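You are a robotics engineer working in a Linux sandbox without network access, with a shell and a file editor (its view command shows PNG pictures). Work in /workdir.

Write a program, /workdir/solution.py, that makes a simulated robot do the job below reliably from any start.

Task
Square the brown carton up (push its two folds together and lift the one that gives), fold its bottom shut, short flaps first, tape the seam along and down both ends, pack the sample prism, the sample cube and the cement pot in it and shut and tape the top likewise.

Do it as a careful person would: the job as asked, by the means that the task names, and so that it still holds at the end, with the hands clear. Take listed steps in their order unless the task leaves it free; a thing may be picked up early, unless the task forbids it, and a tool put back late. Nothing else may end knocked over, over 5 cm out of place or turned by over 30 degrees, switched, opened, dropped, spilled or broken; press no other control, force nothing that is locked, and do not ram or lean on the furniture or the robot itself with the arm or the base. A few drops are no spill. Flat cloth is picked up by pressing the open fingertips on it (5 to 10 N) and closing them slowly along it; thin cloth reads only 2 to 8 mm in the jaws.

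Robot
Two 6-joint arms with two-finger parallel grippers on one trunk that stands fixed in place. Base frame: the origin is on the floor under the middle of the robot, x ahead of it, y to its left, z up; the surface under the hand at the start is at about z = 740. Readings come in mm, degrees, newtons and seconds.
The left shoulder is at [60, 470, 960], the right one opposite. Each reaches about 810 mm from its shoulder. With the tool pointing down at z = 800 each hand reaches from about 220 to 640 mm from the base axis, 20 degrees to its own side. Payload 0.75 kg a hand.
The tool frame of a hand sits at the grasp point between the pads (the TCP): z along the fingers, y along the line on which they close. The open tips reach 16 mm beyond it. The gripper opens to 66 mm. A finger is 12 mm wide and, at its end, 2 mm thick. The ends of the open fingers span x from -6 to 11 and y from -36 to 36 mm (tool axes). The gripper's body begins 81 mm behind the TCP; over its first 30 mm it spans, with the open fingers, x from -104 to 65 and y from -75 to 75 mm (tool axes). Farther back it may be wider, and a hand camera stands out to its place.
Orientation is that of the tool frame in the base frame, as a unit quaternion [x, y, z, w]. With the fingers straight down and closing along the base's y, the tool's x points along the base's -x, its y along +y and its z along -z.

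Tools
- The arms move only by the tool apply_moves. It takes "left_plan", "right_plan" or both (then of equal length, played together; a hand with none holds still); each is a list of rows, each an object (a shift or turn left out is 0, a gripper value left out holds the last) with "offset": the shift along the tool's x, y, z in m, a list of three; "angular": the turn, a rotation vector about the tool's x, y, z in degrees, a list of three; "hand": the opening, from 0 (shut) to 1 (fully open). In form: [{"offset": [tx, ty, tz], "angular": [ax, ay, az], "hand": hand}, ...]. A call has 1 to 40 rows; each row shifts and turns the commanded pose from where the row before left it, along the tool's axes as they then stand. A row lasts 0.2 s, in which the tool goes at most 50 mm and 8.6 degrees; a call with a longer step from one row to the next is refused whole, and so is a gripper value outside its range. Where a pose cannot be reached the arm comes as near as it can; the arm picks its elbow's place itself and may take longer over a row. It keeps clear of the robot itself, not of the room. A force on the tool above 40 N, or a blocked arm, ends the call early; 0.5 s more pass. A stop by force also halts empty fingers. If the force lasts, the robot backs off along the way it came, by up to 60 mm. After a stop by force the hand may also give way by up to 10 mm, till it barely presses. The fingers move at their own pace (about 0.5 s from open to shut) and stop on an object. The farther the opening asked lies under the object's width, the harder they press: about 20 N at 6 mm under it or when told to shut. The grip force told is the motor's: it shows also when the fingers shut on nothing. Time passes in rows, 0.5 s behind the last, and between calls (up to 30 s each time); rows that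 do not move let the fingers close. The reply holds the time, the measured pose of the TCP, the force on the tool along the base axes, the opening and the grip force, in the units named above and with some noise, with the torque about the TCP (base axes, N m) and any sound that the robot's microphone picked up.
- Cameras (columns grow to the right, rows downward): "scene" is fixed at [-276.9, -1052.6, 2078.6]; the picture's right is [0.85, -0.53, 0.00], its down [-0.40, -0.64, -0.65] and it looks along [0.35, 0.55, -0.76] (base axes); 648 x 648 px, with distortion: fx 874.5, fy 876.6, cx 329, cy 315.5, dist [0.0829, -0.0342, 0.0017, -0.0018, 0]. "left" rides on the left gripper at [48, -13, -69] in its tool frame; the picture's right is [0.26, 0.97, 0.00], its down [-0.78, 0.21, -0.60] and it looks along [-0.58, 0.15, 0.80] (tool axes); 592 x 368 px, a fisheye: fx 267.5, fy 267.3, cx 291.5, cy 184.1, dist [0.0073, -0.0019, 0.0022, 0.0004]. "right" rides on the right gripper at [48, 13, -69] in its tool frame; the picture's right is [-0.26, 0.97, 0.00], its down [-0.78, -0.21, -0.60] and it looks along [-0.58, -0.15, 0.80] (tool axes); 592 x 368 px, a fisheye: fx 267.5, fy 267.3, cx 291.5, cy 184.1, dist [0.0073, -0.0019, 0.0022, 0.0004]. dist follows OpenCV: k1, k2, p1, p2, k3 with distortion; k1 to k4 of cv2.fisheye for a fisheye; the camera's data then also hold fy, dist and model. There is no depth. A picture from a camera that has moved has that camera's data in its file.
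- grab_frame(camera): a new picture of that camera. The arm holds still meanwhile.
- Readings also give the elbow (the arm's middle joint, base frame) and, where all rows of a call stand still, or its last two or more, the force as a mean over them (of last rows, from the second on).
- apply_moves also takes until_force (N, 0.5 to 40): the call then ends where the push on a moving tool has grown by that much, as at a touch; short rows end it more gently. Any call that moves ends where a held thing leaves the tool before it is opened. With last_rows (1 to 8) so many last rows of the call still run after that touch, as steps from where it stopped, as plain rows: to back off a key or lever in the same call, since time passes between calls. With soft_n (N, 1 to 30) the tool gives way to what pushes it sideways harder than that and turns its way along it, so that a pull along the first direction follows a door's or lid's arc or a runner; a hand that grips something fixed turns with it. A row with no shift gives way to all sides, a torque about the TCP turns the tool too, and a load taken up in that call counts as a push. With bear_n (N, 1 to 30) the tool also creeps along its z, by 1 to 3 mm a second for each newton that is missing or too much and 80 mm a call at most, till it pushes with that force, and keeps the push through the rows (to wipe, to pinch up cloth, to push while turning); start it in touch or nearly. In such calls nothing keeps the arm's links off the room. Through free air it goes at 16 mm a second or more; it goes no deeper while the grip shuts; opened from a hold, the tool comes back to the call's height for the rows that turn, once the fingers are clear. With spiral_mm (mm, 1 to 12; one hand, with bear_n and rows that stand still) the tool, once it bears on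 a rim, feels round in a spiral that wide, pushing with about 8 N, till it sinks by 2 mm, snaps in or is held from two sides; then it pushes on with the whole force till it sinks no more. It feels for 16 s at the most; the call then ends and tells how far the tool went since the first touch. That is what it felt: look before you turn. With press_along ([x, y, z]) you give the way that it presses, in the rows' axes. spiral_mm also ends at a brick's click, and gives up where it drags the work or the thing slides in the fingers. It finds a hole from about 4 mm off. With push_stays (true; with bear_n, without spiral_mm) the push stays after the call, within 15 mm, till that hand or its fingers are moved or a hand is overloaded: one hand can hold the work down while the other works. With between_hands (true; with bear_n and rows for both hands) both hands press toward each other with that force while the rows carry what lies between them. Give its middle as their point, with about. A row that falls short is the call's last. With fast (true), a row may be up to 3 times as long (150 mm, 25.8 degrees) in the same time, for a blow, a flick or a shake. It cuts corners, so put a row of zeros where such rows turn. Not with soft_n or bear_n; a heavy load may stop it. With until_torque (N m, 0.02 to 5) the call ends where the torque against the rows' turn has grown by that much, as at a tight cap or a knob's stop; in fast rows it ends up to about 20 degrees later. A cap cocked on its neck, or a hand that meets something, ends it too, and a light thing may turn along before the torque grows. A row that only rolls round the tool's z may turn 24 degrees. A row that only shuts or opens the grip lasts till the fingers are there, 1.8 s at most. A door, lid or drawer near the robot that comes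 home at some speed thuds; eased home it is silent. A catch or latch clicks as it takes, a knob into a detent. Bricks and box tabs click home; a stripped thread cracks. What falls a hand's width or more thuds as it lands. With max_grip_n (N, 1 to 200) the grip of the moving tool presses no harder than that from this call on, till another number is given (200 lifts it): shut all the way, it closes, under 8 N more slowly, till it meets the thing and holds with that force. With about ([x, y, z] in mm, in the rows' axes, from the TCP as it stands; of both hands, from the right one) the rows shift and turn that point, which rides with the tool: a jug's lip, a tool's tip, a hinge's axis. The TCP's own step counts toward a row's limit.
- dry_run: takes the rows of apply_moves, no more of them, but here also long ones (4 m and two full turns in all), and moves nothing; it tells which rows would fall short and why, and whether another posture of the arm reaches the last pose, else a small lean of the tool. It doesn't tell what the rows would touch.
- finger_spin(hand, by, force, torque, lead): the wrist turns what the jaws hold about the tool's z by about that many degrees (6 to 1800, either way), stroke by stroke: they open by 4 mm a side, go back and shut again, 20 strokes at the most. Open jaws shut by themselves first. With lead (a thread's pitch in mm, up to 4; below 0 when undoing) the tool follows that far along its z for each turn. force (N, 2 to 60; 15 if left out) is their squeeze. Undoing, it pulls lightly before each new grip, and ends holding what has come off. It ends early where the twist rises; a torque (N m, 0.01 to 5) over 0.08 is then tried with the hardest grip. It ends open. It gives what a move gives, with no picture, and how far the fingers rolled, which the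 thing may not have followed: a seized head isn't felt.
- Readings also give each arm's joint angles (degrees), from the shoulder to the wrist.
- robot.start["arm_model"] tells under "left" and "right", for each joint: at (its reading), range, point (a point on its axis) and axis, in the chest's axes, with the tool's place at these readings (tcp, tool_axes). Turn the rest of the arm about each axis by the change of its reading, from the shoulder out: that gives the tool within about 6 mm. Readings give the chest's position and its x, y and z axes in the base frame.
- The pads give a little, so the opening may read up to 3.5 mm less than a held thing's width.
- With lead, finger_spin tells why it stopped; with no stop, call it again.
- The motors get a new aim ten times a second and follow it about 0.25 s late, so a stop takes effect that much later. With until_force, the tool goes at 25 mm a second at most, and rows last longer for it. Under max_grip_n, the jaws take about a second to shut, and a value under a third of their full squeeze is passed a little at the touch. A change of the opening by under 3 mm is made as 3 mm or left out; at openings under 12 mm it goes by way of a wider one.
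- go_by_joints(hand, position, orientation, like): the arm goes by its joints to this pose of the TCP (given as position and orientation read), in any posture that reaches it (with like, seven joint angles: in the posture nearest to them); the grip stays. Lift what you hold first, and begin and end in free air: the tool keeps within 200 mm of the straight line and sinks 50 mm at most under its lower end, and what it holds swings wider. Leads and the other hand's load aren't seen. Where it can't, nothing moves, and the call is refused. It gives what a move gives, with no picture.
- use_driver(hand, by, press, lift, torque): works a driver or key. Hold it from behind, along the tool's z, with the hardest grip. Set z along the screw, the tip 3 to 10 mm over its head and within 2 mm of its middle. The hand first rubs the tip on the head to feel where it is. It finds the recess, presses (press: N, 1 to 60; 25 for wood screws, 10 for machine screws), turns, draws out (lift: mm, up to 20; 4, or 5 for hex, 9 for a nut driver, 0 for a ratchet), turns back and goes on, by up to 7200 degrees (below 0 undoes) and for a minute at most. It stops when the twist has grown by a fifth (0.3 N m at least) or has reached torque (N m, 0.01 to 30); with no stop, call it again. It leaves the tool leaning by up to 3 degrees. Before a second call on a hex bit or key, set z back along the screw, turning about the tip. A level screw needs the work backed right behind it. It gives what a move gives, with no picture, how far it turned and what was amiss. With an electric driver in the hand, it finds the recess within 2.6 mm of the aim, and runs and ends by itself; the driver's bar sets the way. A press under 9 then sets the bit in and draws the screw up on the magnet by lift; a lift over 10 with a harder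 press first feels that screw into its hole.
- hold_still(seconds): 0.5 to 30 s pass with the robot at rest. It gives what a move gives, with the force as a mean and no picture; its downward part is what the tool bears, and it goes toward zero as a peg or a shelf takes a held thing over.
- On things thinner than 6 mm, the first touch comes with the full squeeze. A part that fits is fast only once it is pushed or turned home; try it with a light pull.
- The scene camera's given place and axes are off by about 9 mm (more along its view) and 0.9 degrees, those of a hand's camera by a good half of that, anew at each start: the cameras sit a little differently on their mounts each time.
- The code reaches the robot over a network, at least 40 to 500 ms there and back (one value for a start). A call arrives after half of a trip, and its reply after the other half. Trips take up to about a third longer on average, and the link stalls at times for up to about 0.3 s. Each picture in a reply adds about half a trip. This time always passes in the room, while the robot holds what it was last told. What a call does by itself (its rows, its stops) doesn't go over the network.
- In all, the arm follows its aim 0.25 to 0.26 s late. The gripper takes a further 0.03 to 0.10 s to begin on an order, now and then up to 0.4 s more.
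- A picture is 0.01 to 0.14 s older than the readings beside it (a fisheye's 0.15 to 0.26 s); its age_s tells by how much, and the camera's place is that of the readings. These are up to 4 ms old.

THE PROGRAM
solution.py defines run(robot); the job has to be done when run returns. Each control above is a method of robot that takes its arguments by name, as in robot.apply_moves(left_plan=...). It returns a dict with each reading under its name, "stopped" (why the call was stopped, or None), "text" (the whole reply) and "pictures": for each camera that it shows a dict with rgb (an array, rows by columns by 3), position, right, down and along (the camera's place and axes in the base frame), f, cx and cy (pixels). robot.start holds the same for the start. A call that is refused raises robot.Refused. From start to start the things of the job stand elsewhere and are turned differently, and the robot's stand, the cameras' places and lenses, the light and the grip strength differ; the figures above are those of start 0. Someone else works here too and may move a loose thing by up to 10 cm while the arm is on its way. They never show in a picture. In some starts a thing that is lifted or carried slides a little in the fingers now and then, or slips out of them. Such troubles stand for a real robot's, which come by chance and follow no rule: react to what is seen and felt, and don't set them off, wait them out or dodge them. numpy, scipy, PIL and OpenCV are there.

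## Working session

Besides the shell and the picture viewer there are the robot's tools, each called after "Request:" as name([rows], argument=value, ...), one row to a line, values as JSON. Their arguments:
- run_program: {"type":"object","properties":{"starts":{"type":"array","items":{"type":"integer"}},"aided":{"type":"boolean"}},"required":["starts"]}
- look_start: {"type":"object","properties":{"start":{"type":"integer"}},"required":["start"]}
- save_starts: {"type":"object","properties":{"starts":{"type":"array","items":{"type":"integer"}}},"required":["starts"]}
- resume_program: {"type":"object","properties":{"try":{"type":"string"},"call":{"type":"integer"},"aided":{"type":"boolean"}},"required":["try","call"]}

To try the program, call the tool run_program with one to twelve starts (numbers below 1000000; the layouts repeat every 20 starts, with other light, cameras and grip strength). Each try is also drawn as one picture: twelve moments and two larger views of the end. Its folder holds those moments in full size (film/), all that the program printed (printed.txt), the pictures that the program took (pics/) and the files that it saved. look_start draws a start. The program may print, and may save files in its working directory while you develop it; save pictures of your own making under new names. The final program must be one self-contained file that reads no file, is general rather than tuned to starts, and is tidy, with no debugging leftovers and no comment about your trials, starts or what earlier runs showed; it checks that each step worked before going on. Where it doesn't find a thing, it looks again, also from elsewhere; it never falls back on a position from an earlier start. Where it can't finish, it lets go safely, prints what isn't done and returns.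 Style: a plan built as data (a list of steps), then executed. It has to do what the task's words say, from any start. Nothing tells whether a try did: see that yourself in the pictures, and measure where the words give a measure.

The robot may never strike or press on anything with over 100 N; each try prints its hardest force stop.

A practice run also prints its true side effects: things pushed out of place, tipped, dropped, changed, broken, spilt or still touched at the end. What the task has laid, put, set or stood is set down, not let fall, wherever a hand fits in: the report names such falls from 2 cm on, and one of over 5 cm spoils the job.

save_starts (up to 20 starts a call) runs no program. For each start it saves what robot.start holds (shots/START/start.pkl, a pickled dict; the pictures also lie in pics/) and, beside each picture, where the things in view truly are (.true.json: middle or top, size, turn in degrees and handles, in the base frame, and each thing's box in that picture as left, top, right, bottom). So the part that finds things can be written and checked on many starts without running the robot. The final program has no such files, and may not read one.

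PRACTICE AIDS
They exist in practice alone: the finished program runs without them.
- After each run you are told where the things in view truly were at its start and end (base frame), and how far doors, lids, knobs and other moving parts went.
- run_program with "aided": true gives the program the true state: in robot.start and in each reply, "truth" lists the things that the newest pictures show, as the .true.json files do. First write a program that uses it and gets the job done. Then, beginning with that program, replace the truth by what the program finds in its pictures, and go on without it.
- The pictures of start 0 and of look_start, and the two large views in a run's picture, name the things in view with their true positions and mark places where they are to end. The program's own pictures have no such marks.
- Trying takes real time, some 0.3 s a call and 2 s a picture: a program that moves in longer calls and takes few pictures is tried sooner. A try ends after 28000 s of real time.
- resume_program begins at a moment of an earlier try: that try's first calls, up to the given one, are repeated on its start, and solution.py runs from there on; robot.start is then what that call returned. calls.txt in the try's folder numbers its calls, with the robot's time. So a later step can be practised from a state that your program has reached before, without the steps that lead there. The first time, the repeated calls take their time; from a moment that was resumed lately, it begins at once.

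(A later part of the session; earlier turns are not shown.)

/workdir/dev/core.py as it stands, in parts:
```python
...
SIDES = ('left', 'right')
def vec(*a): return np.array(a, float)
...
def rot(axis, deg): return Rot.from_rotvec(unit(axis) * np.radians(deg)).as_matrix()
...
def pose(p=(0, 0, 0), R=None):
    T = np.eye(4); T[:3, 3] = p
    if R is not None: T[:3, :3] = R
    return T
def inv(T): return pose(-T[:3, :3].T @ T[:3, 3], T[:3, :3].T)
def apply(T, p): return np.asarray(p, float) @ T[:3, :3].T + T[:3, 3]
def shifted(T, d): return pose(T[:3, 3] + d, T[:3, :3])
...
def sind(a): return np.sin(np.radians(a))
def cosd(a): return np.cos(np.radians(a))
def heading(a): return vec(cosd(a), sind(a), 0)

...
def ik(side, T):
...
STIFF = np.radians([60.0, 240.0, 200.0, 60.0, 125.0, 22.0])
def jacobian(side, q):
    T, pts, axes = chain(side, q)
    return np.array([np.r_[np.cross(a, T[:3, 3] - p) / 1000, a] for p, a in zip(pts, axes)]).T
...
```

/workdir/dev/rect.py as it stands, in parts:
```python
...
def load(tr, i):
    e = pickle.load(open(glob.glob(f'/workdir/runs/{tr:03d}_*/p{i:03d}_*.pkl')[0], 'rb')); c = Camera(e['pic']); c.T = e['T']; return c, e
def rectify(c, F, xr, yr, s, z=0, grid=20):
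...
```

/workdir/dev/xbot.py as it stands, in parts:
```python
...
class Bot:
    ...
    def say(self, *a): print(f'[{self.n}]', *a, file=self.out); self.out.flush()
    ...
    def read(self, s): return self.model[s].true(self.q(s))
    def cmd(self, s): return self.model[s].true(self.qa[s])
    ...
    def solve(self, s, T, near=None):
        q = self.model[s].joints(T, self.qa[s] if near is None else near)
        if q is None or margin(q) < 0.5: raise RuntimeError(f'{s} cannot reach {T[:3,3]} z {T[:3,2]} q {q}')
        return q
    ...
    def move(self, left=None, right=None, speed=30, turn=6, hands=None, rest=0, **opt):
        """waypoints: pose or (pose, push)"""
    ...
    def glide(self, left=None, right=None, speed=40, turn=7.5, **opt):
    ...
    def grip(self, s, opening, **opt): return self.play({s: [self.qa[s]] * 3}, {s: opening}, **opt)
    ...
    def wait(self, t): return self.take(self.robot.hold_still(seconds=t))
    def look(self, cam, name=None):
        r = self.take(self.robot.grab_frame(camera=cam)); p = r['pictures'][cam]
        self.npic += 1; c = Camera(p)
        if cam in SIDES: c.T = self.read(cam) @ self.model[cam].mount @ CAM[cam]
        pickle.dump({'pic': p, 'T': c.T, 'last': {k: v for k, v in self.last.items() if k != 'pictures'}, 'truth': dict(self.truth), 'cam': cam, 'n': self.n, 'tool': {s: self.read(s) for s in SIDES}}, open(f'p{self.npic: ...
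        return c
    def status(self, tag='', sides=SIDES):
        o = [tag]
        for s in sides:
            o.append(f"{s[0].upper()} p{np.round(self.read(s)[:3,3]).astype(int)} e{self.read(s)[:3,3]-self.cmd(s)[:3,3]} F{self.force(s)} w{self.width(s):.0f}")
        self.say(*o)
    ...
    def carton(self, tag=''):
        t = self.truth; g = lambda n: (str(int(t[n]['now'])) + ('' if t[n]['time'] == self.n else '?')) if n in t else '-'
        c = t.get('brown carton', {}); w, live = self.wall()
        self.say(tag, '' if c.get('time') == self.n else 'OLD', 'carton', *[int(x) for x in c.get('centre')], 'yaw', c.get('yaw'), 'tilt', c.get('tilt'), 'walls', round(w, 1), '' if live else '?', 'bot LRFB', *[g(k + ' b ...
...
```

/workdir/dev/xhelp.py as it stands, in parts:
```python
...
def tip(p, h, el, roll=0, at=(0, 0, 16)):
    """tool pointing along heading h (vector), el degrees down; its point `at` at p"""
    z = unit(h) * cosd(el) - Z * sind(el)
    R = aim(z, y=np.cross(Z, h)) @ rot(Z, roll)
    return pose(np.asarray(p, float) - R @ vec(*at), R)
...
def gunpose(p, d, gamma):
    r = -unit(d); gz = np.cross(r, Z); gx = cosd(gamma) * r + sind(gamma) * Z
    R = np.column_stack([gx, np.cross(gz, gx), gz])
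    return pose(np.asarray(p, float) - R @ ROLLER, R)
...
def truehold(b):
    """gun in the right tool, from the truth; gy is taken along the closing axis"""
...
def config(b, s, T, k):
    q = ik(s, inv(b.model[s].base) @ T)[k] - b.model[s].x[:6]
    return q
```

View /workdir/tmp/s.png

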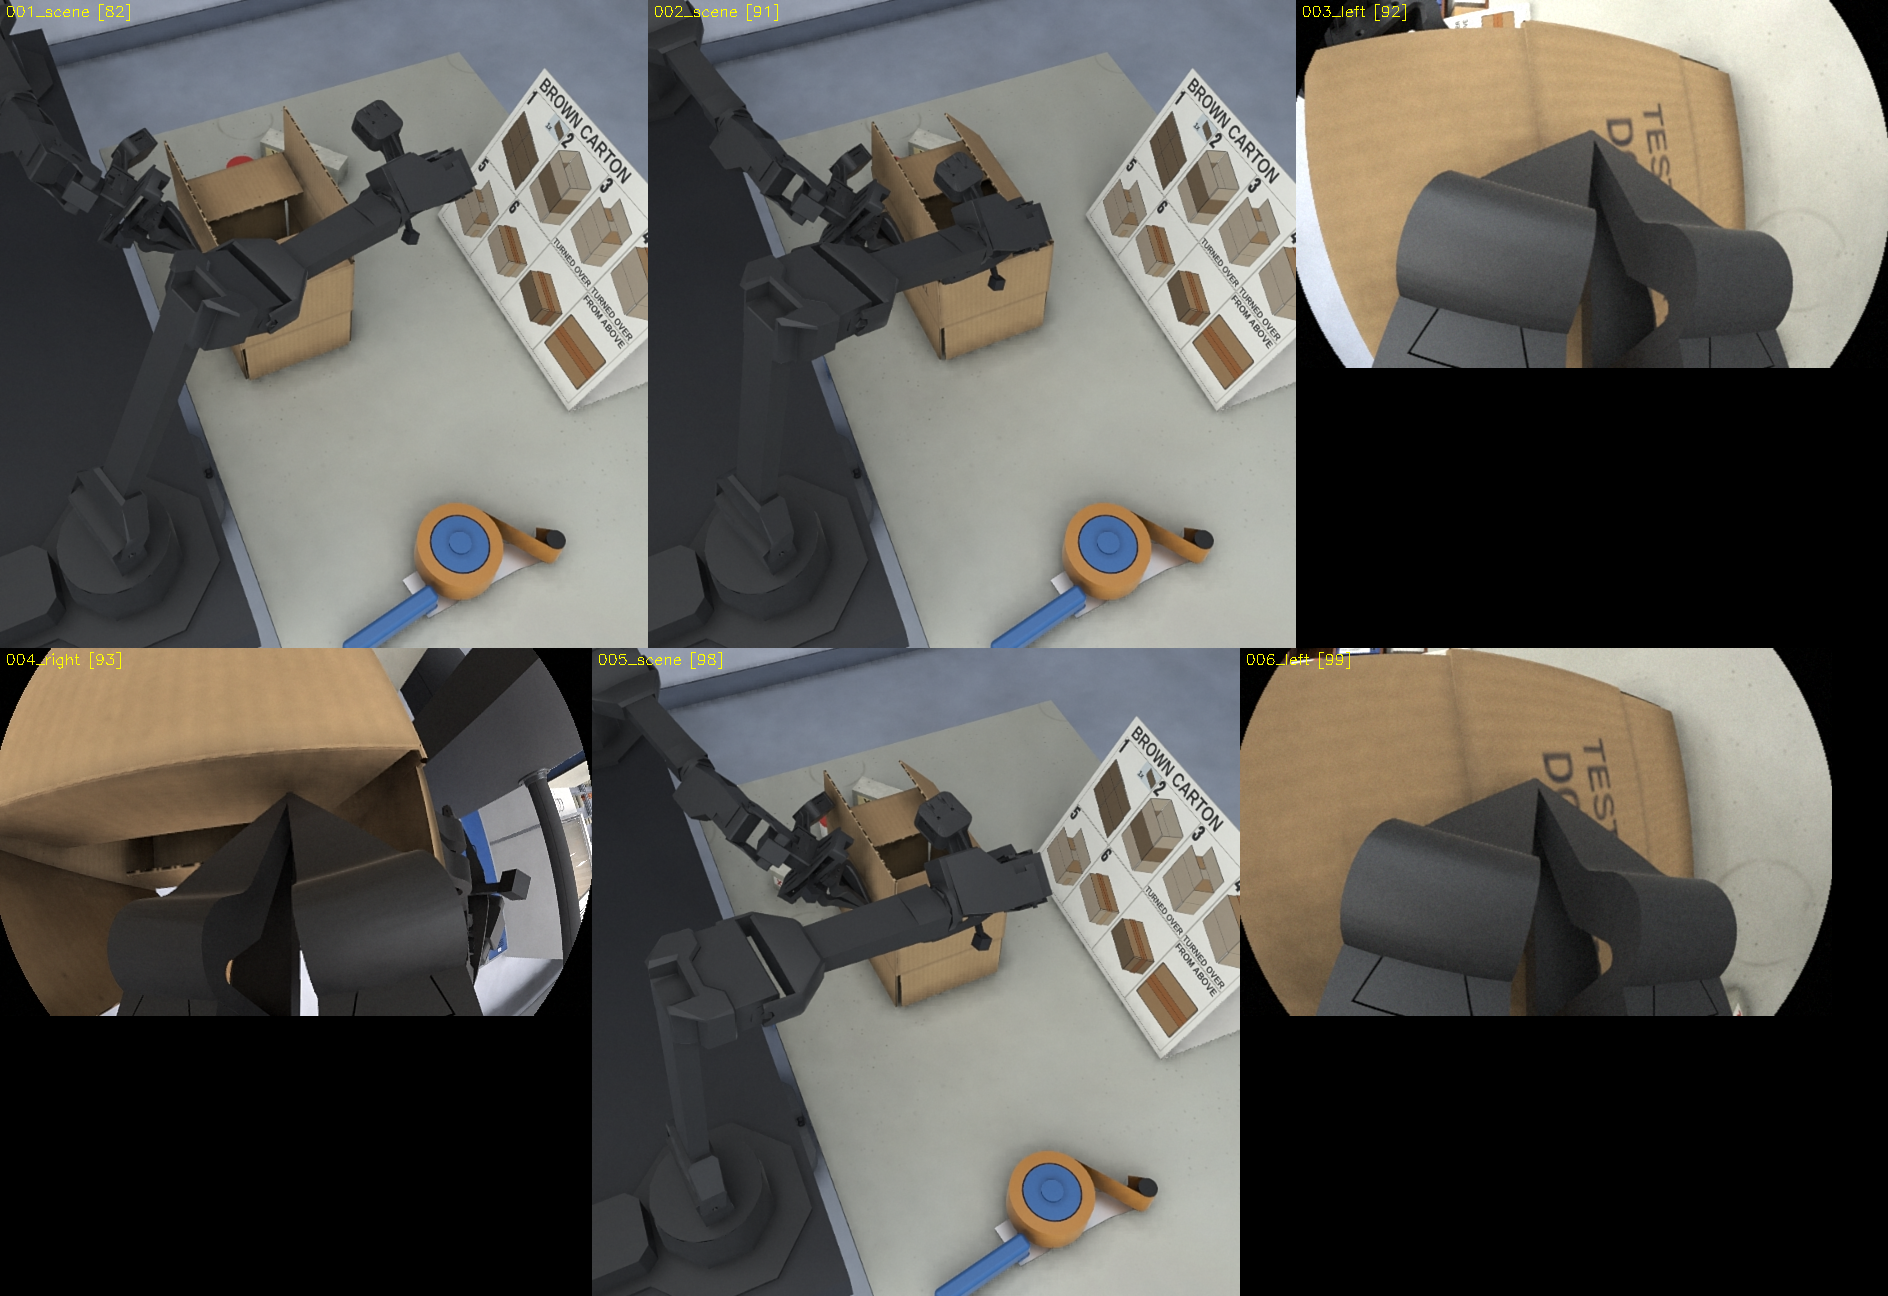

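```bash
cd /workdir; cat >> dev/xhelp.py <<'EOF'
def compliance(s, q):
    J = jacobian(s, q)[:3]
    return 1000 * J @ np.diag(np.radians(1) / STIFF) @ J.T
def track(b, path, ts, gain=.7, tol=7, fmax=14, F0=None, tries=4, show=True):
    """path(t) -> {side: pose}; the push is integrated from the error"""
    F = {s: b.push[s].copy() for s in path(ts[0])}
    for t in ts:
        g = path(t)
        for k in range(tries):
            r = b.move(**{s: (g[s], F[s]) for s in g}, speed=10, rest=0)
            e = {s: b.read(s)[:3, 3] - g[s][:3, 3] for s in g}
            if show: b.say(t, *[f'{s[0].upper()} e{e[s]} F{F[s]}' for s in g]); b.carton()
            for s in g:
                F[s] = F[s] - gain * np.linalg.solve(compliance(s, b.qa[s]) + .5 * np.eye(3), e[s])
                F[s] *= min(1, fmax / np.linalg.norm(F[s]))
            if max(np.linalg.norm(v) for v in e.values()) < tol: break
    return F
EOF
cat > dev/x22.py <<'EOF'
START = 14
def main(b):
    c = vec(367, -106.5, 881.5); a = heading(-88); n = heading(2)
    def pt(o, phi, rho, al): return c + al*a + 85*o + 55.5*Z + rho * (cosd(phi)*Z - sind(phi)*o) + 5 * (cosd(phi)*o + sind(phi)*Z)
    L = lambda p: tip(p, heading(-35), 35, roll=-90, at=(2.5, 0, 16)); R = lambda p: tip(p, heading(110), 50, roll=0, at=(0, 0, 16))
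    l = lambda phi, rho=66: L(pt(-n, phi, rho, 70)); r = lambda phi, rho=62: R(pt(n, phi, rho, 80))
    b.move(**{s: shifted(b.cmd(s), 40*Z) for s in SIDES})
    b.glide(left=config(b, 'left', shifted(l(0), -50*n + 80*Z), 0), right=config(b, 'right', shifted(r(0), 50*n + 70*Z + 60*a), 0))
    b.look('scene'); b.say(compliance('left', b.qa['left']), compliance('right', b.qa['right']))
    path = lambda phi: {'left': l(phi), 'right': r(phi)}
    track(b, path, [-15], tol=3)
    track(b, path, [0, 8, 16, 24, 32, 40, 50, 60, 70, 80, 88])
    b.look('scene'); b.look('left'); b.look('right')
    b.move(left=shifted(l(90), 60*Z - 20*n), right=shifted(r(90), 60*Z + 20*n), speed=6); b.move(left=shifted(l(90), 120*Z - 60*n), right=shifted(r(90), 120*Z + 100*a)); b.look('scene'); b.carton()
EOF
dev/go x22.py 33 78
```

```text
runs/033_start14 call 78
```

Request:
resume_program(try="runs/033_start14", call=78, aided=true)

```text
start 14: the program ran to its end; ended at 153 s after 36 calls; force stops 0; side effects: none; picture: runs/035_start14/film.png
truly, at the start (base frame, mm): brown carton middle [400.0, -165.0, 742.0], turned -90.0 degrees; sample prism middle [536.0, 168.0, 760.0], turned -50.0 degrees; brown carton inside top [350.0, -165.0, 828.0], turned -90.0 degrees; sample cube middle [318.0, 72.0, 765.0], turned -53.0 degrees; cement pot middle [417.0, 162.0, 763.0], turned 175.0 degrees; brown carton back wall middle [400.0, -335.0, 752.0], turned to 178.0 degrees (shut 90.0, open 0.0); brown carton right wall middle [400.0, -370.0, 745.0], turned to 2.0 degrees (shut 90.0, open 0.0); brown carton back top flap middle [499.0, -335.0, 752.0], turned to 0.0 degrees (shut 90.0, open 0.0); brown carton back bottom flap middle [301.0, -335.0, 752.0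], turned to 0.0 degrees (shut 90.0, open 0.0); brown carton right top flap middle [495.0, -370.0, 745.0], turned to -0.0 degrees (shut 90.0, open 0.0); brown carton right bottom flap middle [305.0, -370.0, 745.0], turned to -0.0 degrees (shut 90.0, open 0.0); brown carton left wall middle [400.0, -130.0, 749.0], turned to 2.0 degrees (shut 90.0, open 0.0); brown carton front top flap middle [499.0, -165.0, 742.0], turned to 0.0 degrees (shut 90.0, open 0.0); brown carton front bottom flap middle [301.0, -165.0, 742.0], turned to 0.0 degrees (shut 90.0, open 0.0); brown carton left top flap middle [495.0, -130.0, 749.0], turned to 0.0 degrees (shut 90.0, open 0.0); brown carton left bottom flap middle [305.0, -130.0, 749.0], turned to 0.0 degrees (shut 90.0, open 0.0)
truly, at the end (base frame, mm): brown carton middle [277.0, -101.0, 881.0], turned -90.0 degrees; sample prism middle [536.0, 168.0, 760.0], turned -50.0 degrees; brown carton inside top [364.0, -101.0, 931.0], turned -90.0 degrees; sample cube middle [310.0, 70.0, 765.0], turned -59.0 degrees; cement pot middle [417.0, 162.0, 763.0], turned 175.0 degrees; brown carton front bottom flap middle [308.0, -101.0, 967.0], turned to 46.1 degrees (shut 90.0, open 0.0); brown carton right bottom flap middle [365.0, -183.0, 931.0], turned to 93.3 degrees (shut 90.0, open 0.0); brown carton back bottom flap middle [420.0, -107.0, 967.0], turned to 45.5 degrees (shut 90.0, open 0.0); brown carton right wall middle [364.0, -226.0, 881.0], turned to 87.7 degrees (shut 90.0, open 0.0); brown carton left bottom flap middle [362.0, -25.0, 931.0], turned to 92.7 degrees (shut 90.0, open 0.0); brown carton back wall middle [450.0, -107.0, 881.0], turned to 92.3 degrees (shut 90.0, open 0.0); brown carton left wall middle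 [364.0, 18.0, 881.0], turned to 87.7 degrees (shut 90.0, open 0.0); brown carton front top flap middle [278.0, -101.0, 783.0], turned to 1.2 degrees (shut 90.0, open 0.0); brown carton right top flap middle [364.0, -226.0, 787.0], turned to -0.0 degrees (shut 90.0, open 0.0); brown carton back top flap middle [450.0, -107.0, 783.0], turned to 0.2 degrees (shut 90.0, open 0.0); brown carton left top flap middle [364.0, 18.0, 787.0], turned to 0.0 degrees (shut 90.0, open 0.0)
truly, parts that move: brown carton back wall turns from 90 (shut) to 0 (open) degrees: 178 at the start, 90.8 to 178 on the way, 92.3 at the end; brown carton right wall turns from 90 (shut) to 0 (open) degrees: 2 at the start, 2 to 89.2 on the way, 87.7 at the end; brown carton back top flap turns from 90 (shut) to 0 (open) degrees: 0 at the start, -0.7 to 0.2 on the way, 0.2 at the end; brown carton back bottom flap turns from 90 (shut) to 0 (open) degrees: 0 at the start, -1.4 to 87 on the way, 45.5 at the end; brown carton right top flap turns from 90 (shut) to 0 (open) degrees: -0 at the start, -0 to -0 on the way, -0 at the end; brown carton right bottom flap turns from 90 (shut) to 0 (open) degrees: -0 at the start, -0 to 93.5 on the way, 93.3 at the end; brown carton left wall turns from 90 (shut) to 0 (open) degrees: 2 at the start, 2 to 89.2 on the way, 87.7 at the end; brown carton front top flap turns from 90 (shut) to 0 (open) degrees: 0 at the start, 0 to 2.3 on the way, 1.2 at the end
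```

```bash
cd /workdir; dev/lg | cut -c1-150; python3 dev/show.py 35 c3 x0.8
```

```text
[81] [[7.3 1.8 0.2]
 [1.8 0.7 0.3]
 [0.2 0.3 2.9]] [[ 1.3 -1.7 -0.2]
 [-1.7  3.9  0.2]
 [-0.2  0.2  1.6]]
[82] -15 L e[ -0.7  -2.3 -10.6] F[0. 0. 0.] R e[ 3.8 -0.4 -7.9] F[0. 0. 0.]
[82]   carton 280 -109 881 yaw -88.0 tilt 90 walls 89.0  bot LRFB 92 93 -1 -1 top 0 0 1 0
[83] -15 L e[ -0.5  -1.9 -12.1] F[-0.6  2.4  2.3] R e[ 2.8  0.2 -6.3] F[-2.4 -1.4  2.9]
[83]   carton 280 -109 881 yaw -88.0 tilt 90 walls 89.0  bot LRFB 92 93 -1 -1 top 0 0 1 0
[84] -15 L e[ 0.1 -1.6 -6.9] F[-1.2  4.6  4.9] R e[ 0.9  0.4 -4.6] F[-4.4 -2.6  5.3]
[84]   carton 280 -109 881 yaw -88.0 tilt 90 walls 89.0  bot LRFB 92 93 -1 -1 top 0 0 1 0
[85] -15 L e[ 0.4 -1.3 -3. ] F[-1.8  6.3  6.4] R e[ 0.5  1.3 -1.1] F[-5.3 -3.3  7. ]
[85]   carton 280 -109 881 yaw -88.0 tilt 90 walls 89.0  bot LRFB 92 93 -1 -1 top 0 0 1 0
[86] 0 L e[-1.1 -0.3  0.5] F[-1.8  6.3  6.4] R e[ 1.7 -0.6 -0.1] F[-5.3 -3.3  7. ]
[86]   carton 279 -109 881 yaw -88.0 tilt 90 walls 88.8  bot LRFB 92 93 1 1 top 0 0 1 0
[87] 8 L e[-8.2 -2.4  7.7] F[-1.6  6.2  6.2] R e[ 3.4 -2.   0.1] F[-6.1 -3.6  7.1]
[87]   carton 278 -108 881 yaw -88.0 tilt 90 walls 88.7  bot LRFB 92 93 3 5 top 0 0 1 0
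[88] 8 L e[-6.8 -3.   7.3] F[-0.7  5.7  4.7] R e[ 2.  -1.6  0.5] F[-7.2 -3.8  7.2]
[88]   carton 278 -107 882 yaw -88.0 tilt 90 walls 88.7  bot LRFB 92 93 5 6 top 0 0 1 0
[89] 8 L e[-5.6 -2.   7.6] F[-0.2  6.2  3.2] R e[ 0.3 -0.5  0.3] F[-7.8 -3.7  7. ]
[89]   carton 279 -106 881 yaw -89.0 tilt 90 walls 88.7  bot LRFB 92 93 6 7 top 0 0 1 0
[90] 8 L e[-3.9 -0.8  5. ] F[0.4 6.1 1.7] R e[ 0.3 -0.5  0.3] F[-7.8 -3.6  6.9]
[90]   carton 279 -106 881 yaw -89.0 tilt 90 walls 88.7  bot LRFB 92 93 7 7 top 0 0 0 0
[91] 16 L e[-8.4 -1.4  2.6] F[1.  5.5 0.6] R e[ 1.7 -1.3  0.3] F[-7.8 -3.5  6.8]
[91]   carton 280 -105 881 yaw -89.0 tilt 90 walls 88.6  bot LRFB 92 93 11 12 top 0 0 0 0
[92] 16 L e[-7.5 -1.4  1.4] F[2.1 4.3 0. ] R e[ 1.7 -1.4 -0.2] F[-8.2 -3.4  6.7]
[92]   carton 280 -105 881 yaw -89.0 tilt 90 walls 88.6  bot LRFB 92 93 11 12 top 0 0 0 0
[93] 16 L e[-4.4 -0.9  1.7] F[ 3.1  3.4 -0.4] R e[ 1.6 -1.4  0.6] F[-8.8 -3.4  6.8]
[93]   carton 282 -104 881 yaw -89.0 tilt 90 walls 88.6  bot LRFB 92 93 13 13 top 0 0 0 0
[94] 24 L e[-6.8 -1.8  1.9] F[ 3.7  2.9 -0.7] R e[ 3.9 -3.4  1.5] F[-9.2 -3.3  6.6]
[94]   carton 280 -104 881 yaw -90.0 tilt 90 walls 87.8  bot LRFB 92 93 20 17 top 0 0 1 0
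[95] 24 L e[-1.4 -0.3  1. ] F[ 4.4  2.4 -1.2] R e[ 2.1 -2.2  1.3] F[-10.1  -3.    6.1]
[95]   carton 280 -103 881 yaw -90.0 tilt 90 walls 88.0  bot LRFB 92 93 24 17 top 0 0 1 0
[96] 32 L e[-3.6 -0.1  0.5] F[ 4.6  2.2 -1.4] R e[ 2.3 -1.9  2.9] F[-10.4  -2.6   5.6]
[96]   carton 278 -102 881 yaw -90.0 tilt 90 walls 88.5  bot LRFB 92 93 33 23 top 0 0 1 0
[97] 40 L e[-1.   0.4 -2.5] F[ 5.3  1.2 -1.5] R e[ 1.8 -0.3  4.2] F[-10.8  -2.3   4.5]
[97]   carton 278 -101 881 yaw -91.0 tilt 90 walls 88.6  bot LRFB 92 93 44 31 top 0 0 1 0
[98] 50 L e[6.2 3.6 1.7] F[ 5.6  0.7 -1.1] R e[-2.6  2.5  1.7] F[-11.2  -2.3   3. ]
[98]   carton 278 -99 881 yaw -91.0 tilt 90 walls 88.7  bot LRFB 92 93 54 48 top 0 0 1 0
[99] 50 L e[10.3  3.9  2.1] F[ 5.5 -0.5 -1.5] R e[-2.5  2.2  1.4] F[-10.5  -2.4   2.3]
[99]   carton 278 -99 881 yaw -91.0 tilt 90 walls 88.7  bot LRFB 92 93 56 48 top 0 0 1 0
[100] 50 L e[11.5  4.2  0.1] F[ 4.6 -0.8 -1.9] R e[-3.   2.8  1.5] F[-9.7 -2.4  1.7]
[100]   carton 277 -99 881 yaw -91.0 tilt 90 walls 88.7  bot LRFB 92 93 57 48 top 0 0 1 0
[101] 50 L e[11.5  4.   0.8] F[ 3.6 -0.7 -1.8] R e[-3.   2.8  1.5] F[-8.9 -2.6  1.1]
[101]   carton 277 -99 881 yaw -91.0 tilt 90 walls 88.7  bot LRFB 92 93 57 48 top 0 0 1 0
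[102] 60 L e[7.4 3.3 4.3] F[ 2.5 -0.6 -1.9] R e[-3.6  3.  -0.1] F[-8.  -2.7  0.5]
[102]   carton 278 -99 881 yaw -91.0 tilt 90 walls 89.1  bot LRFB 92 93 61 61 top 0 0 1 0
[103] 60 L e[8.5 2.9 2.9] F[ 2.1 -1.3 -2.8] R e[-3.7  3.3 -0.1] F[-7.1 -3.   0.5]
[103]   carton 277 -99 881 yaw -91.0 tilt 90 walls 89.2  bot LRFB 92 93 63 61 top 0 0 2 0
[104] 60 L e[8.7 2.9 1.9] F[ 1.3 -1.3 -3.3] R e[-4.1  3.2 -0.6] F[-6.2 -3.3  0.5]
[104]   carton 277 -99 881 yaw -91.0 tilt 90 walls 89.2  bot LRFB 92 93 63 61 top 0 0 2 0
[105] 60 L e[7.4 2.3 0.1] F[ 0.5 -1.1 -3.6] R e[-4.3  2.5 -0. ] F[-5.2 -3.6  0.7]
[105]   carton 276 -99 882 yaw -91.0 tilt 90 walls 88.8  bot LRFB 92 93 64 61 top 0 0 2 0
[106] 70 L e[-0.1 -0.3  1.2] F[-0.4 -0.6 -3.6] R e[-1.1  2.9  4.3] F[-3.8 -3.5  0.5]
[106]   carton 276 -99 881 yaw -91.0 tilt 90 walls 88.6  bot LRFB 92 93 69 67 top 0 0 2 0
[107] 80 L e[-1.1 -1.5  1.3] F[-0.4 -0.6 -3.8] R e[-1.2  0.9  1.7] F[-3.5 -3.9 -1.1]
[107]   carton 275 -100 882 yaw -90.0 tilt 90 walls 87.7  bot LRFB 92 93 78 81 top 0 0 1 0
[108] 88 L e[-2.7 -2.1  0.8] F[-0.6  0.2 -4. ] R e[-0.3  0.7  5.4] F[-3.  -3.7 -1.9]
[108]   carton 275 -100 882 yaw -90.0 tilt 90 walls 87.7  bot LRFB 92 93 85 86 top 0 0 1 0
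[114]   carton 277 -101 881 yaw -90.0 tilt 90 walls 87.7  bot LRFB 92 93 46 45 top 0 0 1 0
```

View /workdir/tmp/s.png

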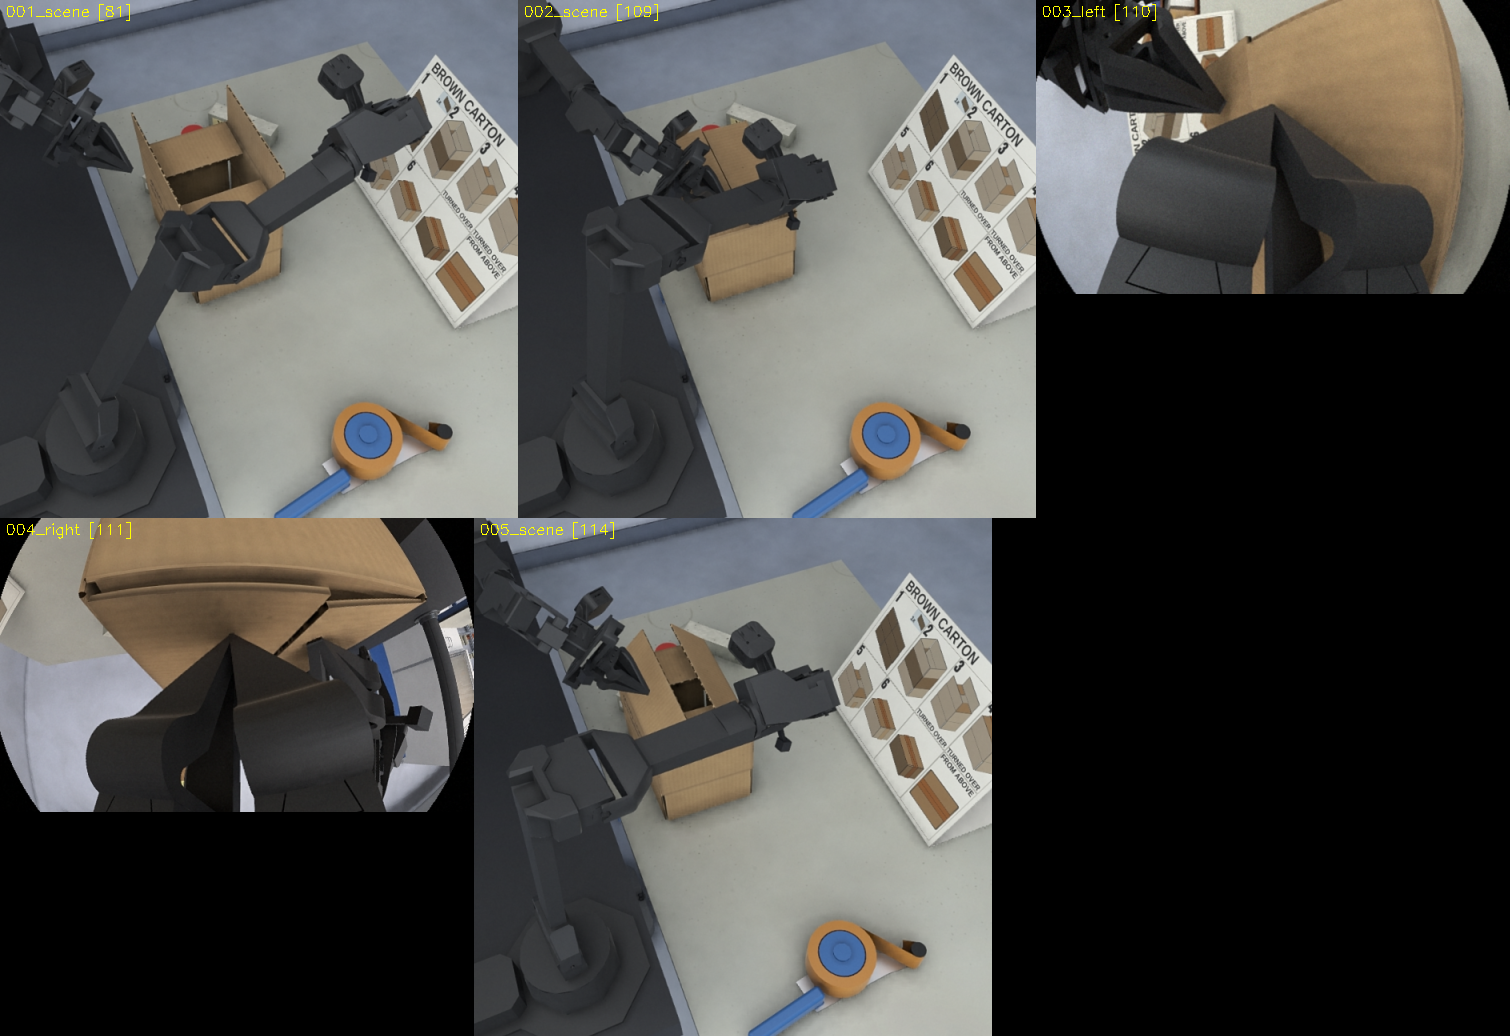

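```bash
cd /workdir
cat dev/x11.py; cat dev/x12.py; cat dev/mk.py; cat dev/dry.py
```

```text
START = 14
def main(b):
    for s in SIDES: b.joints(s, b.q(s) + vec(0, -5, 0, 0, 0, 0))
    G = pose((414, -606, 740), rot(Z, 10)); gx = G[:3, 0]
    T = tip(apply(G, (-90, -17, 39)), -gx, 90, at=(2, 0, 0))
    L = tip((400, -90, 747), -Y, 50, roll=0)
    b.glide(right=shifted(T, 120*Z), left=shifted(L, 100*Z)); b.move(right=T, left=(L, -5*Z), rest=2); b.status('at')
    b.grip('right', 0, max_grip_n=12); b.wait(1); b.status('shut', ['right'])
    b.mem['hold'] = inv(b.read('right')) @ G; truehold(b)
    for h in (50, 150, 220, 290):
        b.move(right=shifted(T, h*Z), speed=10, rest=2); truehold(b)
    b.grip('right', 0, max_grip_n=200); b.wait(1); b.look('right'); truehold(b)
    W = lambda y, z, g: gunpose(vec(380, -250, z) + heading(-65) * (-250 - y), heading(-65), g) @ inv(b.mem['hold'])
    b.move(right=W(-250, 800, -60), speed=15, turn=3, rest=2); b.look('right'); b.look('left'); truehold(b)
    for z in (775, 765, 760, 755):
        b.move(right=W(-250, z, -60), speed=8, rest=3); truehold(b)
    b.look('right'); b.look('left')
    for y in (-260, -280, -320, -380):
        b.move(right=W(y, 755, -60), speed=8, rest=3); truehold(b); b.carton()
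    b.look('right'); b.look('left'); b.look('scene')
START = 14
def main(b):
    d = heading(180)
    W = lambda p, g: gunpose(p, d, g) @ inv(b.mem['hold'])
    b.move(left=shifted(b.cmd('left'), 100*Z)); b.glide(left=view(b, 'left', vec(400, -260, 750), vec(430, 30, 960), up=10)); b.look('left')
    b.glide(right=b.solve('right', W((430, -300, 830), -90), vec(0, 0, 90, 0, 90, -70)))
    for p, g, f in (((440, -330, 765), -90, 15), ((440, -170, 763), -90, 10), ((340, -270, 765), -90, 10), ((300, -400, 765), -125, 5), ((500, -390, 765), -25, 4)):
        p = vec(*p)
        b.move(right=W(p + 40*Z, g), speed=20, turn=4, rest=2); truehold(b)
        b.move(right=[W(p, g), (W(p, g), -f*Z)], speed=8, rest=3); truehold(b)
        b.move(right=(W(p + 60*d, g), -f*Z), speed=8, rest=3); truehold(b); b.carton()
        b.move(right=W(p + 60*d + 40*Z, g), speed=8, rest=2); b.look('left')
#!/usr/bin/env python3
"""mk.py exp.py [try [call]]: builds solution.py from core, xbot, helpers and the experiment"""
import sys, pickle, glob, os
os.chdir('/workdir')
src = ''.join(open(f'dev/{f}.py').read() for f in ('core', 'calib', 'xbot', 'xhelp'))
src += open('dev/' + sys.argv[1]).read()
if len(sys.argv) > 2:
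    d = glob.glob(f'runs/{int(sys.argv[2]):03d}_*')[0]
    log = pickle.load(open(d + '/log.pkl', 'rb'))
    e = log[-1] if len(sys.argv) < 4 else [x for x in log if x['n'] == int(sys.argv[3])][-1]
    src += f"\nSTATE = pickle.loads({pickle.dumps({k: e[k] for k in ('n', 'qc', 'qa', 'push', 'truth', 'mem')})!r})\n"
    print(d, 'call', e['n'])
open('solution.py', 'w').write(src)
#!/usr/bin/env python3
"""dry.py: runs solution.py on a fake robot that follows its commands (checks reach)"""
import sys, os, pickle, glob, numpy as np
os.chdir('/workdir/tmp')
G = {'DRY': 1}; exec(open('../solution.py').read(), G)
S = G['START']; st = pickle.load(open(f'../shots/{S}/start.pkl', 'rb'))
tr = pickle.load(open(f'../dev/truth{S}.pkl', 'rb'))
class Fake:
    class Refused(Exception): pass
    def __init__(self):
        self.start = dict(st)
        self.q = {s: np.delete(np.array(st[s + '_joint angles']), 2) for s in G['SIDES']}
        if 'STATE' in G: self.q = dict(G['STATE']['qa']); self.start = self.reply()
        else: self.start['truth'] = tr
        self.T = {s: G['fk'](s, G['STATE']['qc'][s] if 'STATE' in G else self.q[s] + G['lead'](s, self.q[s])) for s in self.q}
    def reply(self):
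        r = {k: v for k, v in st.items() if k not in ('pictures', 'truth')}; r['stopped'] = None
        for s, q in self.q.items():
            r[s + '_joint angles'] = np.insert(q, 2, 0).tolist(); r[s + '_position'] = G['fk'](s, q)[:3, 3].tolist()
        return r
    def apply_moves(self, left_plan=None, right_plan=None, **o):
        for s, p in (('left', left_plan), ('right', right_plan)):
            for row in p or []:
                d = np.array(row.get('offset', (0, 0, 0))) * 1000; a = np.array(row.get('angular', (0, 0, 0)), float)
                assert np.linalg.norm(d) <= 50 and np.linalg.norm(a) <= 8.6, f'step {d} {a}'
                self.T[s] = self.T[s] @ G['pose'](d, G['from_rotvec'](a))
                q = G['Model'](s).joints(self.T[s], self.q[s]); assert q is not None, 'reach'
                self.q[s] = q - G['lead'](s, q)
        return self.reply()
    def go_by_joints(self, hand, position, orientation, like):
        q = np.delete(np.array(like), 2); self.T[hand] = G['fk'](hand, q); self.q[hand] = q - G['lead'](hand, q); return self.reply()
    def hold_still(self, seconds): return self.reply()
    def grab_frame(self, camera): return {'pictures': {camera: st['pictures'][camera]}}
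G['run'](Fake())
for f in glob.glob('p[0-9]*.pkl'): os.remove(f)
```

```bash
cd /workdir; cat > dev/x23.py <<'EOF'
START = 14
def main(b):
    c = vec(362, -103.5, 881.5); a = heading(-90); n = heading(0)
    def pt(o, phi, rho, al): return c + al*a + 85*o + 55.5*Z + rho * (cosd(phi)*Z - sind(phi)*o) + 5 * (cosd(phi)*o + sind(phi)*Z)
    L = lambda p: tip(p, heading(-35), 35, roll=-90, at=(2.5, 0, 16)); R = lambda p: tip(p, heading(110), 50, roll=0, at=(0, 0, 16))
    l = lambda phi, rho=66: L(pt(-n, phi, rho, 70)); r = lambda phi, rho=62: R(pt(n, phi, rho, 80))
    track(b, lambda t: {'right': r(91)}, [0], tol=2, tries=2)
    track(b, lambda t: {'left': shifted(l(90, t), 8*Z)}, [70, 80, 90], tol=4, tries=3)
    b.move(left=(l(90, 90), vec(b.push['left'][0], 0, -14)), speed=5, rest=2); b.status('press'); b.carton()
    b.move(right=shifted(r(90), 30*Z), speed=8); b.move(right=shifted(r(90), 100*Z + 100*a)); b.look('scene'); b.status('alone'); b.carton()
    G = pose((414, -606, 740), rot(Z, 10)); gx = G[:3, 0]
    T = tip(apply(G, (-90, -17, 39)), -gx, 90, at=(2, 0, 0))
    b.glide(right=shifted(T, 200*Z)); b.grip('right', 1); b.move(right=T, rest=2); b.status('at')
    b.grip('right', 0, max_grip_n=12); b.wait(1); b.look('scene'); b.status('shut', ['right'])
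    b.mem['hold'] = inv(b.read('right')) @ G; truehold(b)
    for h in (50, 150, 220, 290):
        b.move(right=shifted(T, h*Z), speed=10, rest=2); truehold(b)
    b.grip('right', 0, max_grip_n=200); b.wait(1); b.look('right'); truehold(b)
    for nm, p, g in (('start', c - 136*a + 5*Z, -65), ('start', c - 136*a + 5*Z, -80), ('corner', c - 136*a + 72*Z, -65), ('mid', c + 72*Z, -60), ('end', c + 136*a + 72*Z, -50), ('down', c + 136*a + 5*Z, -40)):
        b.say(nm, g, [config(b, 'right', gunpose(p, a, g) @ inv(b.mem['hold']), k) for k in (0, 1) if ik('right', gunpose(p, a, g) @ inv(b.mem['hold']))])
    b.say(b.qa['right'])
EOF
dev/go x23.py 35 111; cat tmp/log.txt | tail -8
```

```text
runs/035_start14 call 111
[128] shut R p[ 326 -639  779] e[-0.1  0.  -0. ] F[-1.1  1.2 -0.1] w66
[135] start -65 [array([  50.9,   25.9,   46.2,   10.5,   90.4, -128.2]), array([  50.9,   25.9,   46.2, -169.5,  -87.9,   51.8])]
[135] start -80 []
[135] corner -65 []
[135] mid -60 [array([  32.6,    2.7,   69.4,   19.8,   93.1, -144.3]), array([  32.6,    2.7,   69.4, -160.2,  -90.6,   35.7])]
[135] end -50 [array([  -1.8,   -8.9,   90.1,   34.9,  100.6, -176.6]), array([  -1.8,   -8.9,   90.1, -145.1,  -98.1,    3.4])]
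[135] down -40 [array([-12.6,  -6.4, 109.9,  42.3,  93.4, 161. ]), array([ -12.6,   -6.4,  109.9, -137.7,  -90.9,  -19. ])]
[135] [-28.9  -7.7  97.2  -5.6  91.8 139.6]
```

```bash
cd /workdir; cat dev/rect.py; ls tmp/*.png | head -50; ls runs/02[01]*/ runs/01[789]*/
```

```text
exec(open('/workdir/dev/core.py').read())
import glob
def load(tr, i):
    e = pickle.load(open(glob.glob(f'/workdir/runs/{tr:03d}_*/p{i:03d}_*.pkl')[0], 'rb')); c = Camera(e['pic']); c.T = e['T']; return c, e
def rectify(c, F, xr, yr, s, z=0, grid=20):
    xs = np.arange(xr[0], xr[1], 1/s); ys = np.arange(yr[1], yr[0], -1/s)
    P = np.stack([*np.meshgrid(xs, ys), np.full((len(ys), len(xs)), z)], -1)
    uv = c.project(apply(F, P)).astype(np.float32)
    im = cv2.remap(c.rgb[:, :, ::-1], uv[..., 0], uv[..., 1], cv2.INTER_CUBIC).copy()
    if grid:
        for x in range(int(np.ceil(xr[0]/grid))*grid, xr[1], grid):
            im[:, int((x-xr[0])*s)] = im[:, int((x-xr[0])*s)]//2 + 100; cv2.putText(im, str(x), (int((x-xr[0])*s)+2, 12), 0, .4, (0,255,255))
        for y in range(int(np.ceil((yr[0]+1)/grid))*grid, yr[1], grid):
            im[int((yr[1]-y)*s)] = im[int((yr[1]-y)*s)]//2 + 100; cv2.putText(im, str(y), (2, int((yr[1]-y)*s)-2), 0, .4, (0,255,255))
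    return im
tmp/a.png
tmp/b.png
tmp/m0.png
tmp/m1.png
tmp/m2.png
tmp/m3.png
tmp/m4.png
tmp/s.png
tmp/s1.png
runs/017_start14/:
calls.txt
film
film.png
log.pkl
log.txt
p001_right.pkl
p002_right.pkl
p003_right.pkl
p004_right.pkl
p005_right.pkl
p006_right.pkl
p007_right.pkl
p008_right.pkl
p009_right.pkl
pics
printed.txt
solution.py

runs/018_start14/:
calls.txt
film
film.png
log.pkl
log.txt
p001_right.pkl
p002_scene.pkl
p003_right.pkl
p004_left.pkl
p005_right.pkl
p006_left.pkl
p007_scene.pkl
p008_right.pkl
p009_left.pkl
p010_scene.pkl
p011_right.pkl
p012_left.pkl
p013_scene.pkl
pics
printed.txt
solution.py

runs/019_start14/:
calls.txt
film
film.png
log.pkl
log.txt
p001_right.pkl
p002_right.pkl
p003_left.pkl
p004_scene.pkl
pics
printed.txt
solution.py

runs/020_start14/:
calls.txt
film
film.png
log.pkl
log.txt
p001_right.pkl
p002_right.pkl
p003_left.pkl
p004_right.pkl
p005_left.pkl
p006_right.pkl
p007_left.pkl
p008_scene.pkl
pics
printed.txt
solution.py

runs/021_start14/:
calls.txt
film
film.png
log.pkl
log.txt
p001_left.pkl
p002_left.pkl
p003_left.pkl
p004_left.pkl
p005_left.pkl
pics
printed.txt
solution.py
```

```bash
cd /workdir; python3 - <<'EOF'
exec(open('dev/rect.py').read())
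G = pose((414, -606, 740), rot(Z, 10))
c,e = load(17,1); a = rectify(c,G,(-170,180),(-90,90),2.6,z=2)
c,e = load(21,3); b = c.rgb[:,:,::-1]
b = cv2.resize(b,(910,566))
c,e = load(20,5); d = cv2.resize(c.rgb[:,:,::-1],(910,566))
c,e = load(17,4); a2 = rectify(c,G,(-170,180),(-90,90),2.6,z=2)
cv2.imwrite('tmp/s.png', np.vstack([np.hstack([a,a2]), np.hstack([b,d])]))
EOF
```

```text
Traceback (most recent call last):
  File "<stdin>", line 8, in <module>
ValueError: all the input array dimensions except for the concatenation axis must match exactly, but along dimension 1, the array at index 0 has size 1822 and the array at index 1 has size 1820
```

View /workdir/tmp/s.png

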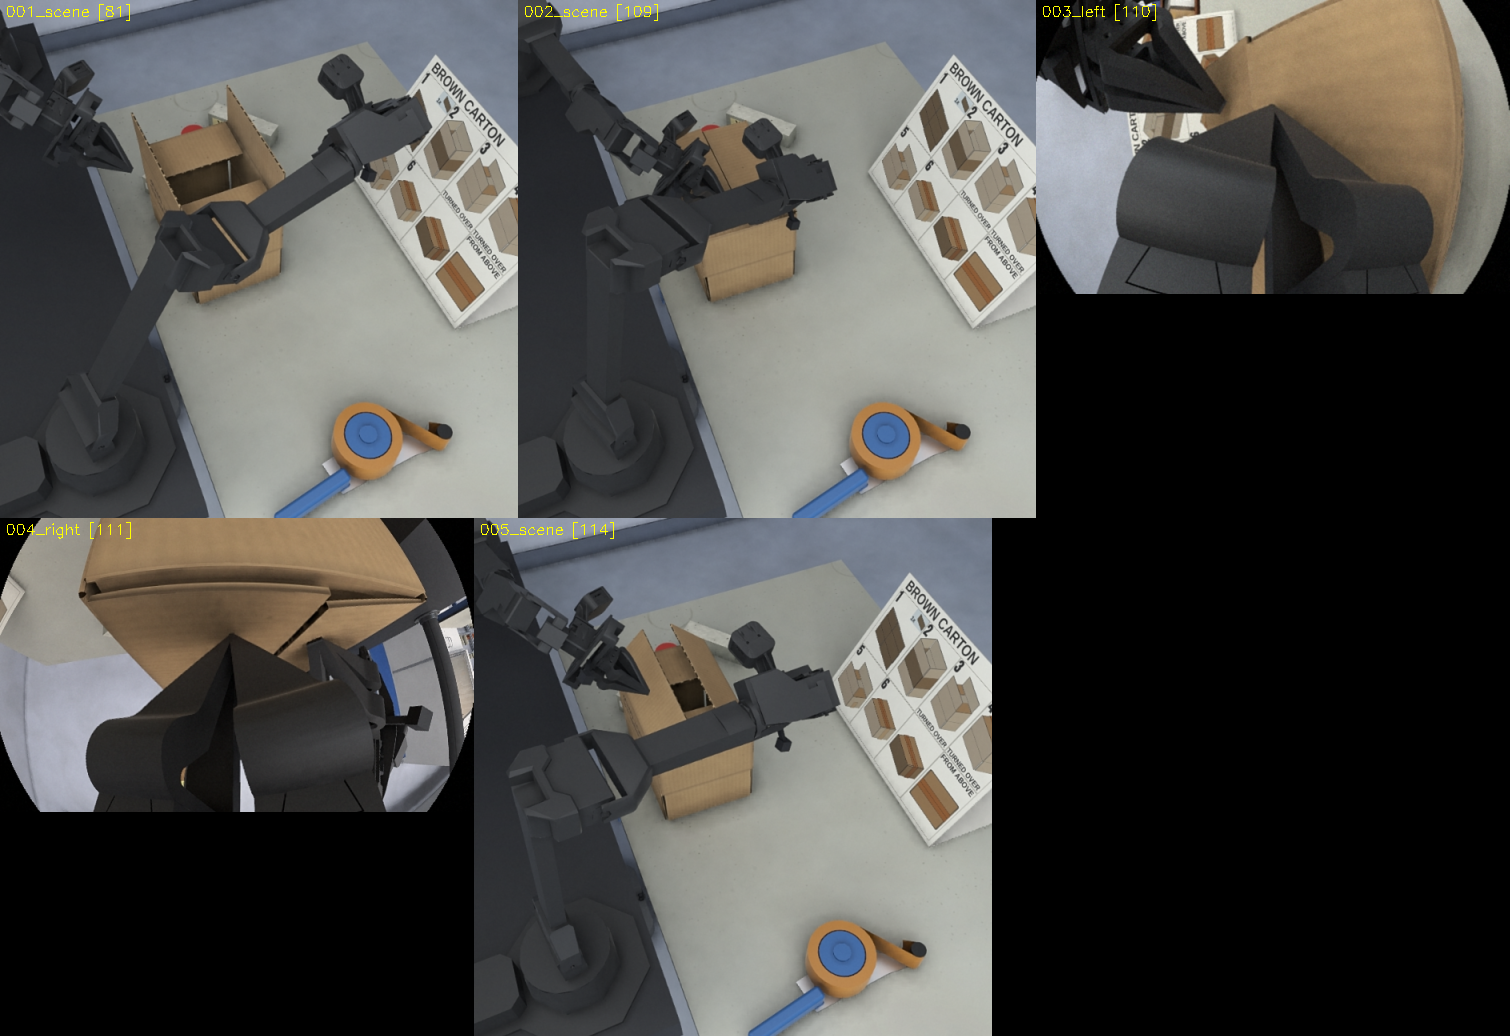

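```bash
cd /workdir; rm tmp/s.png; python3 - <<'EOF'
exec(open('dev/rect.py').read())
G = pose((414, -606, 740), rot(Z, 10))
c,e = load(17,1); a = rectify(c,G,(-170,180),(-90,90),2.4,z=2)[:, :840]
c,e = load(21,3); b = cv2.resize(c.rgb[:,:,::-1],(840,522))
c,e = load(20,5); d = cv2.resize(c.rgb[:,:,::-1],(840,522))
c,e = load(17,4); a2 = rectify(c,G,(-170,180),(-90,90),2.4,z=2)[:, :840]
cv2.imwrite('tmp/s.png', np.vstack([np.hstack([a,a2]), np.hstack([b,d])]))
EOF
```

```text
(no output)
```

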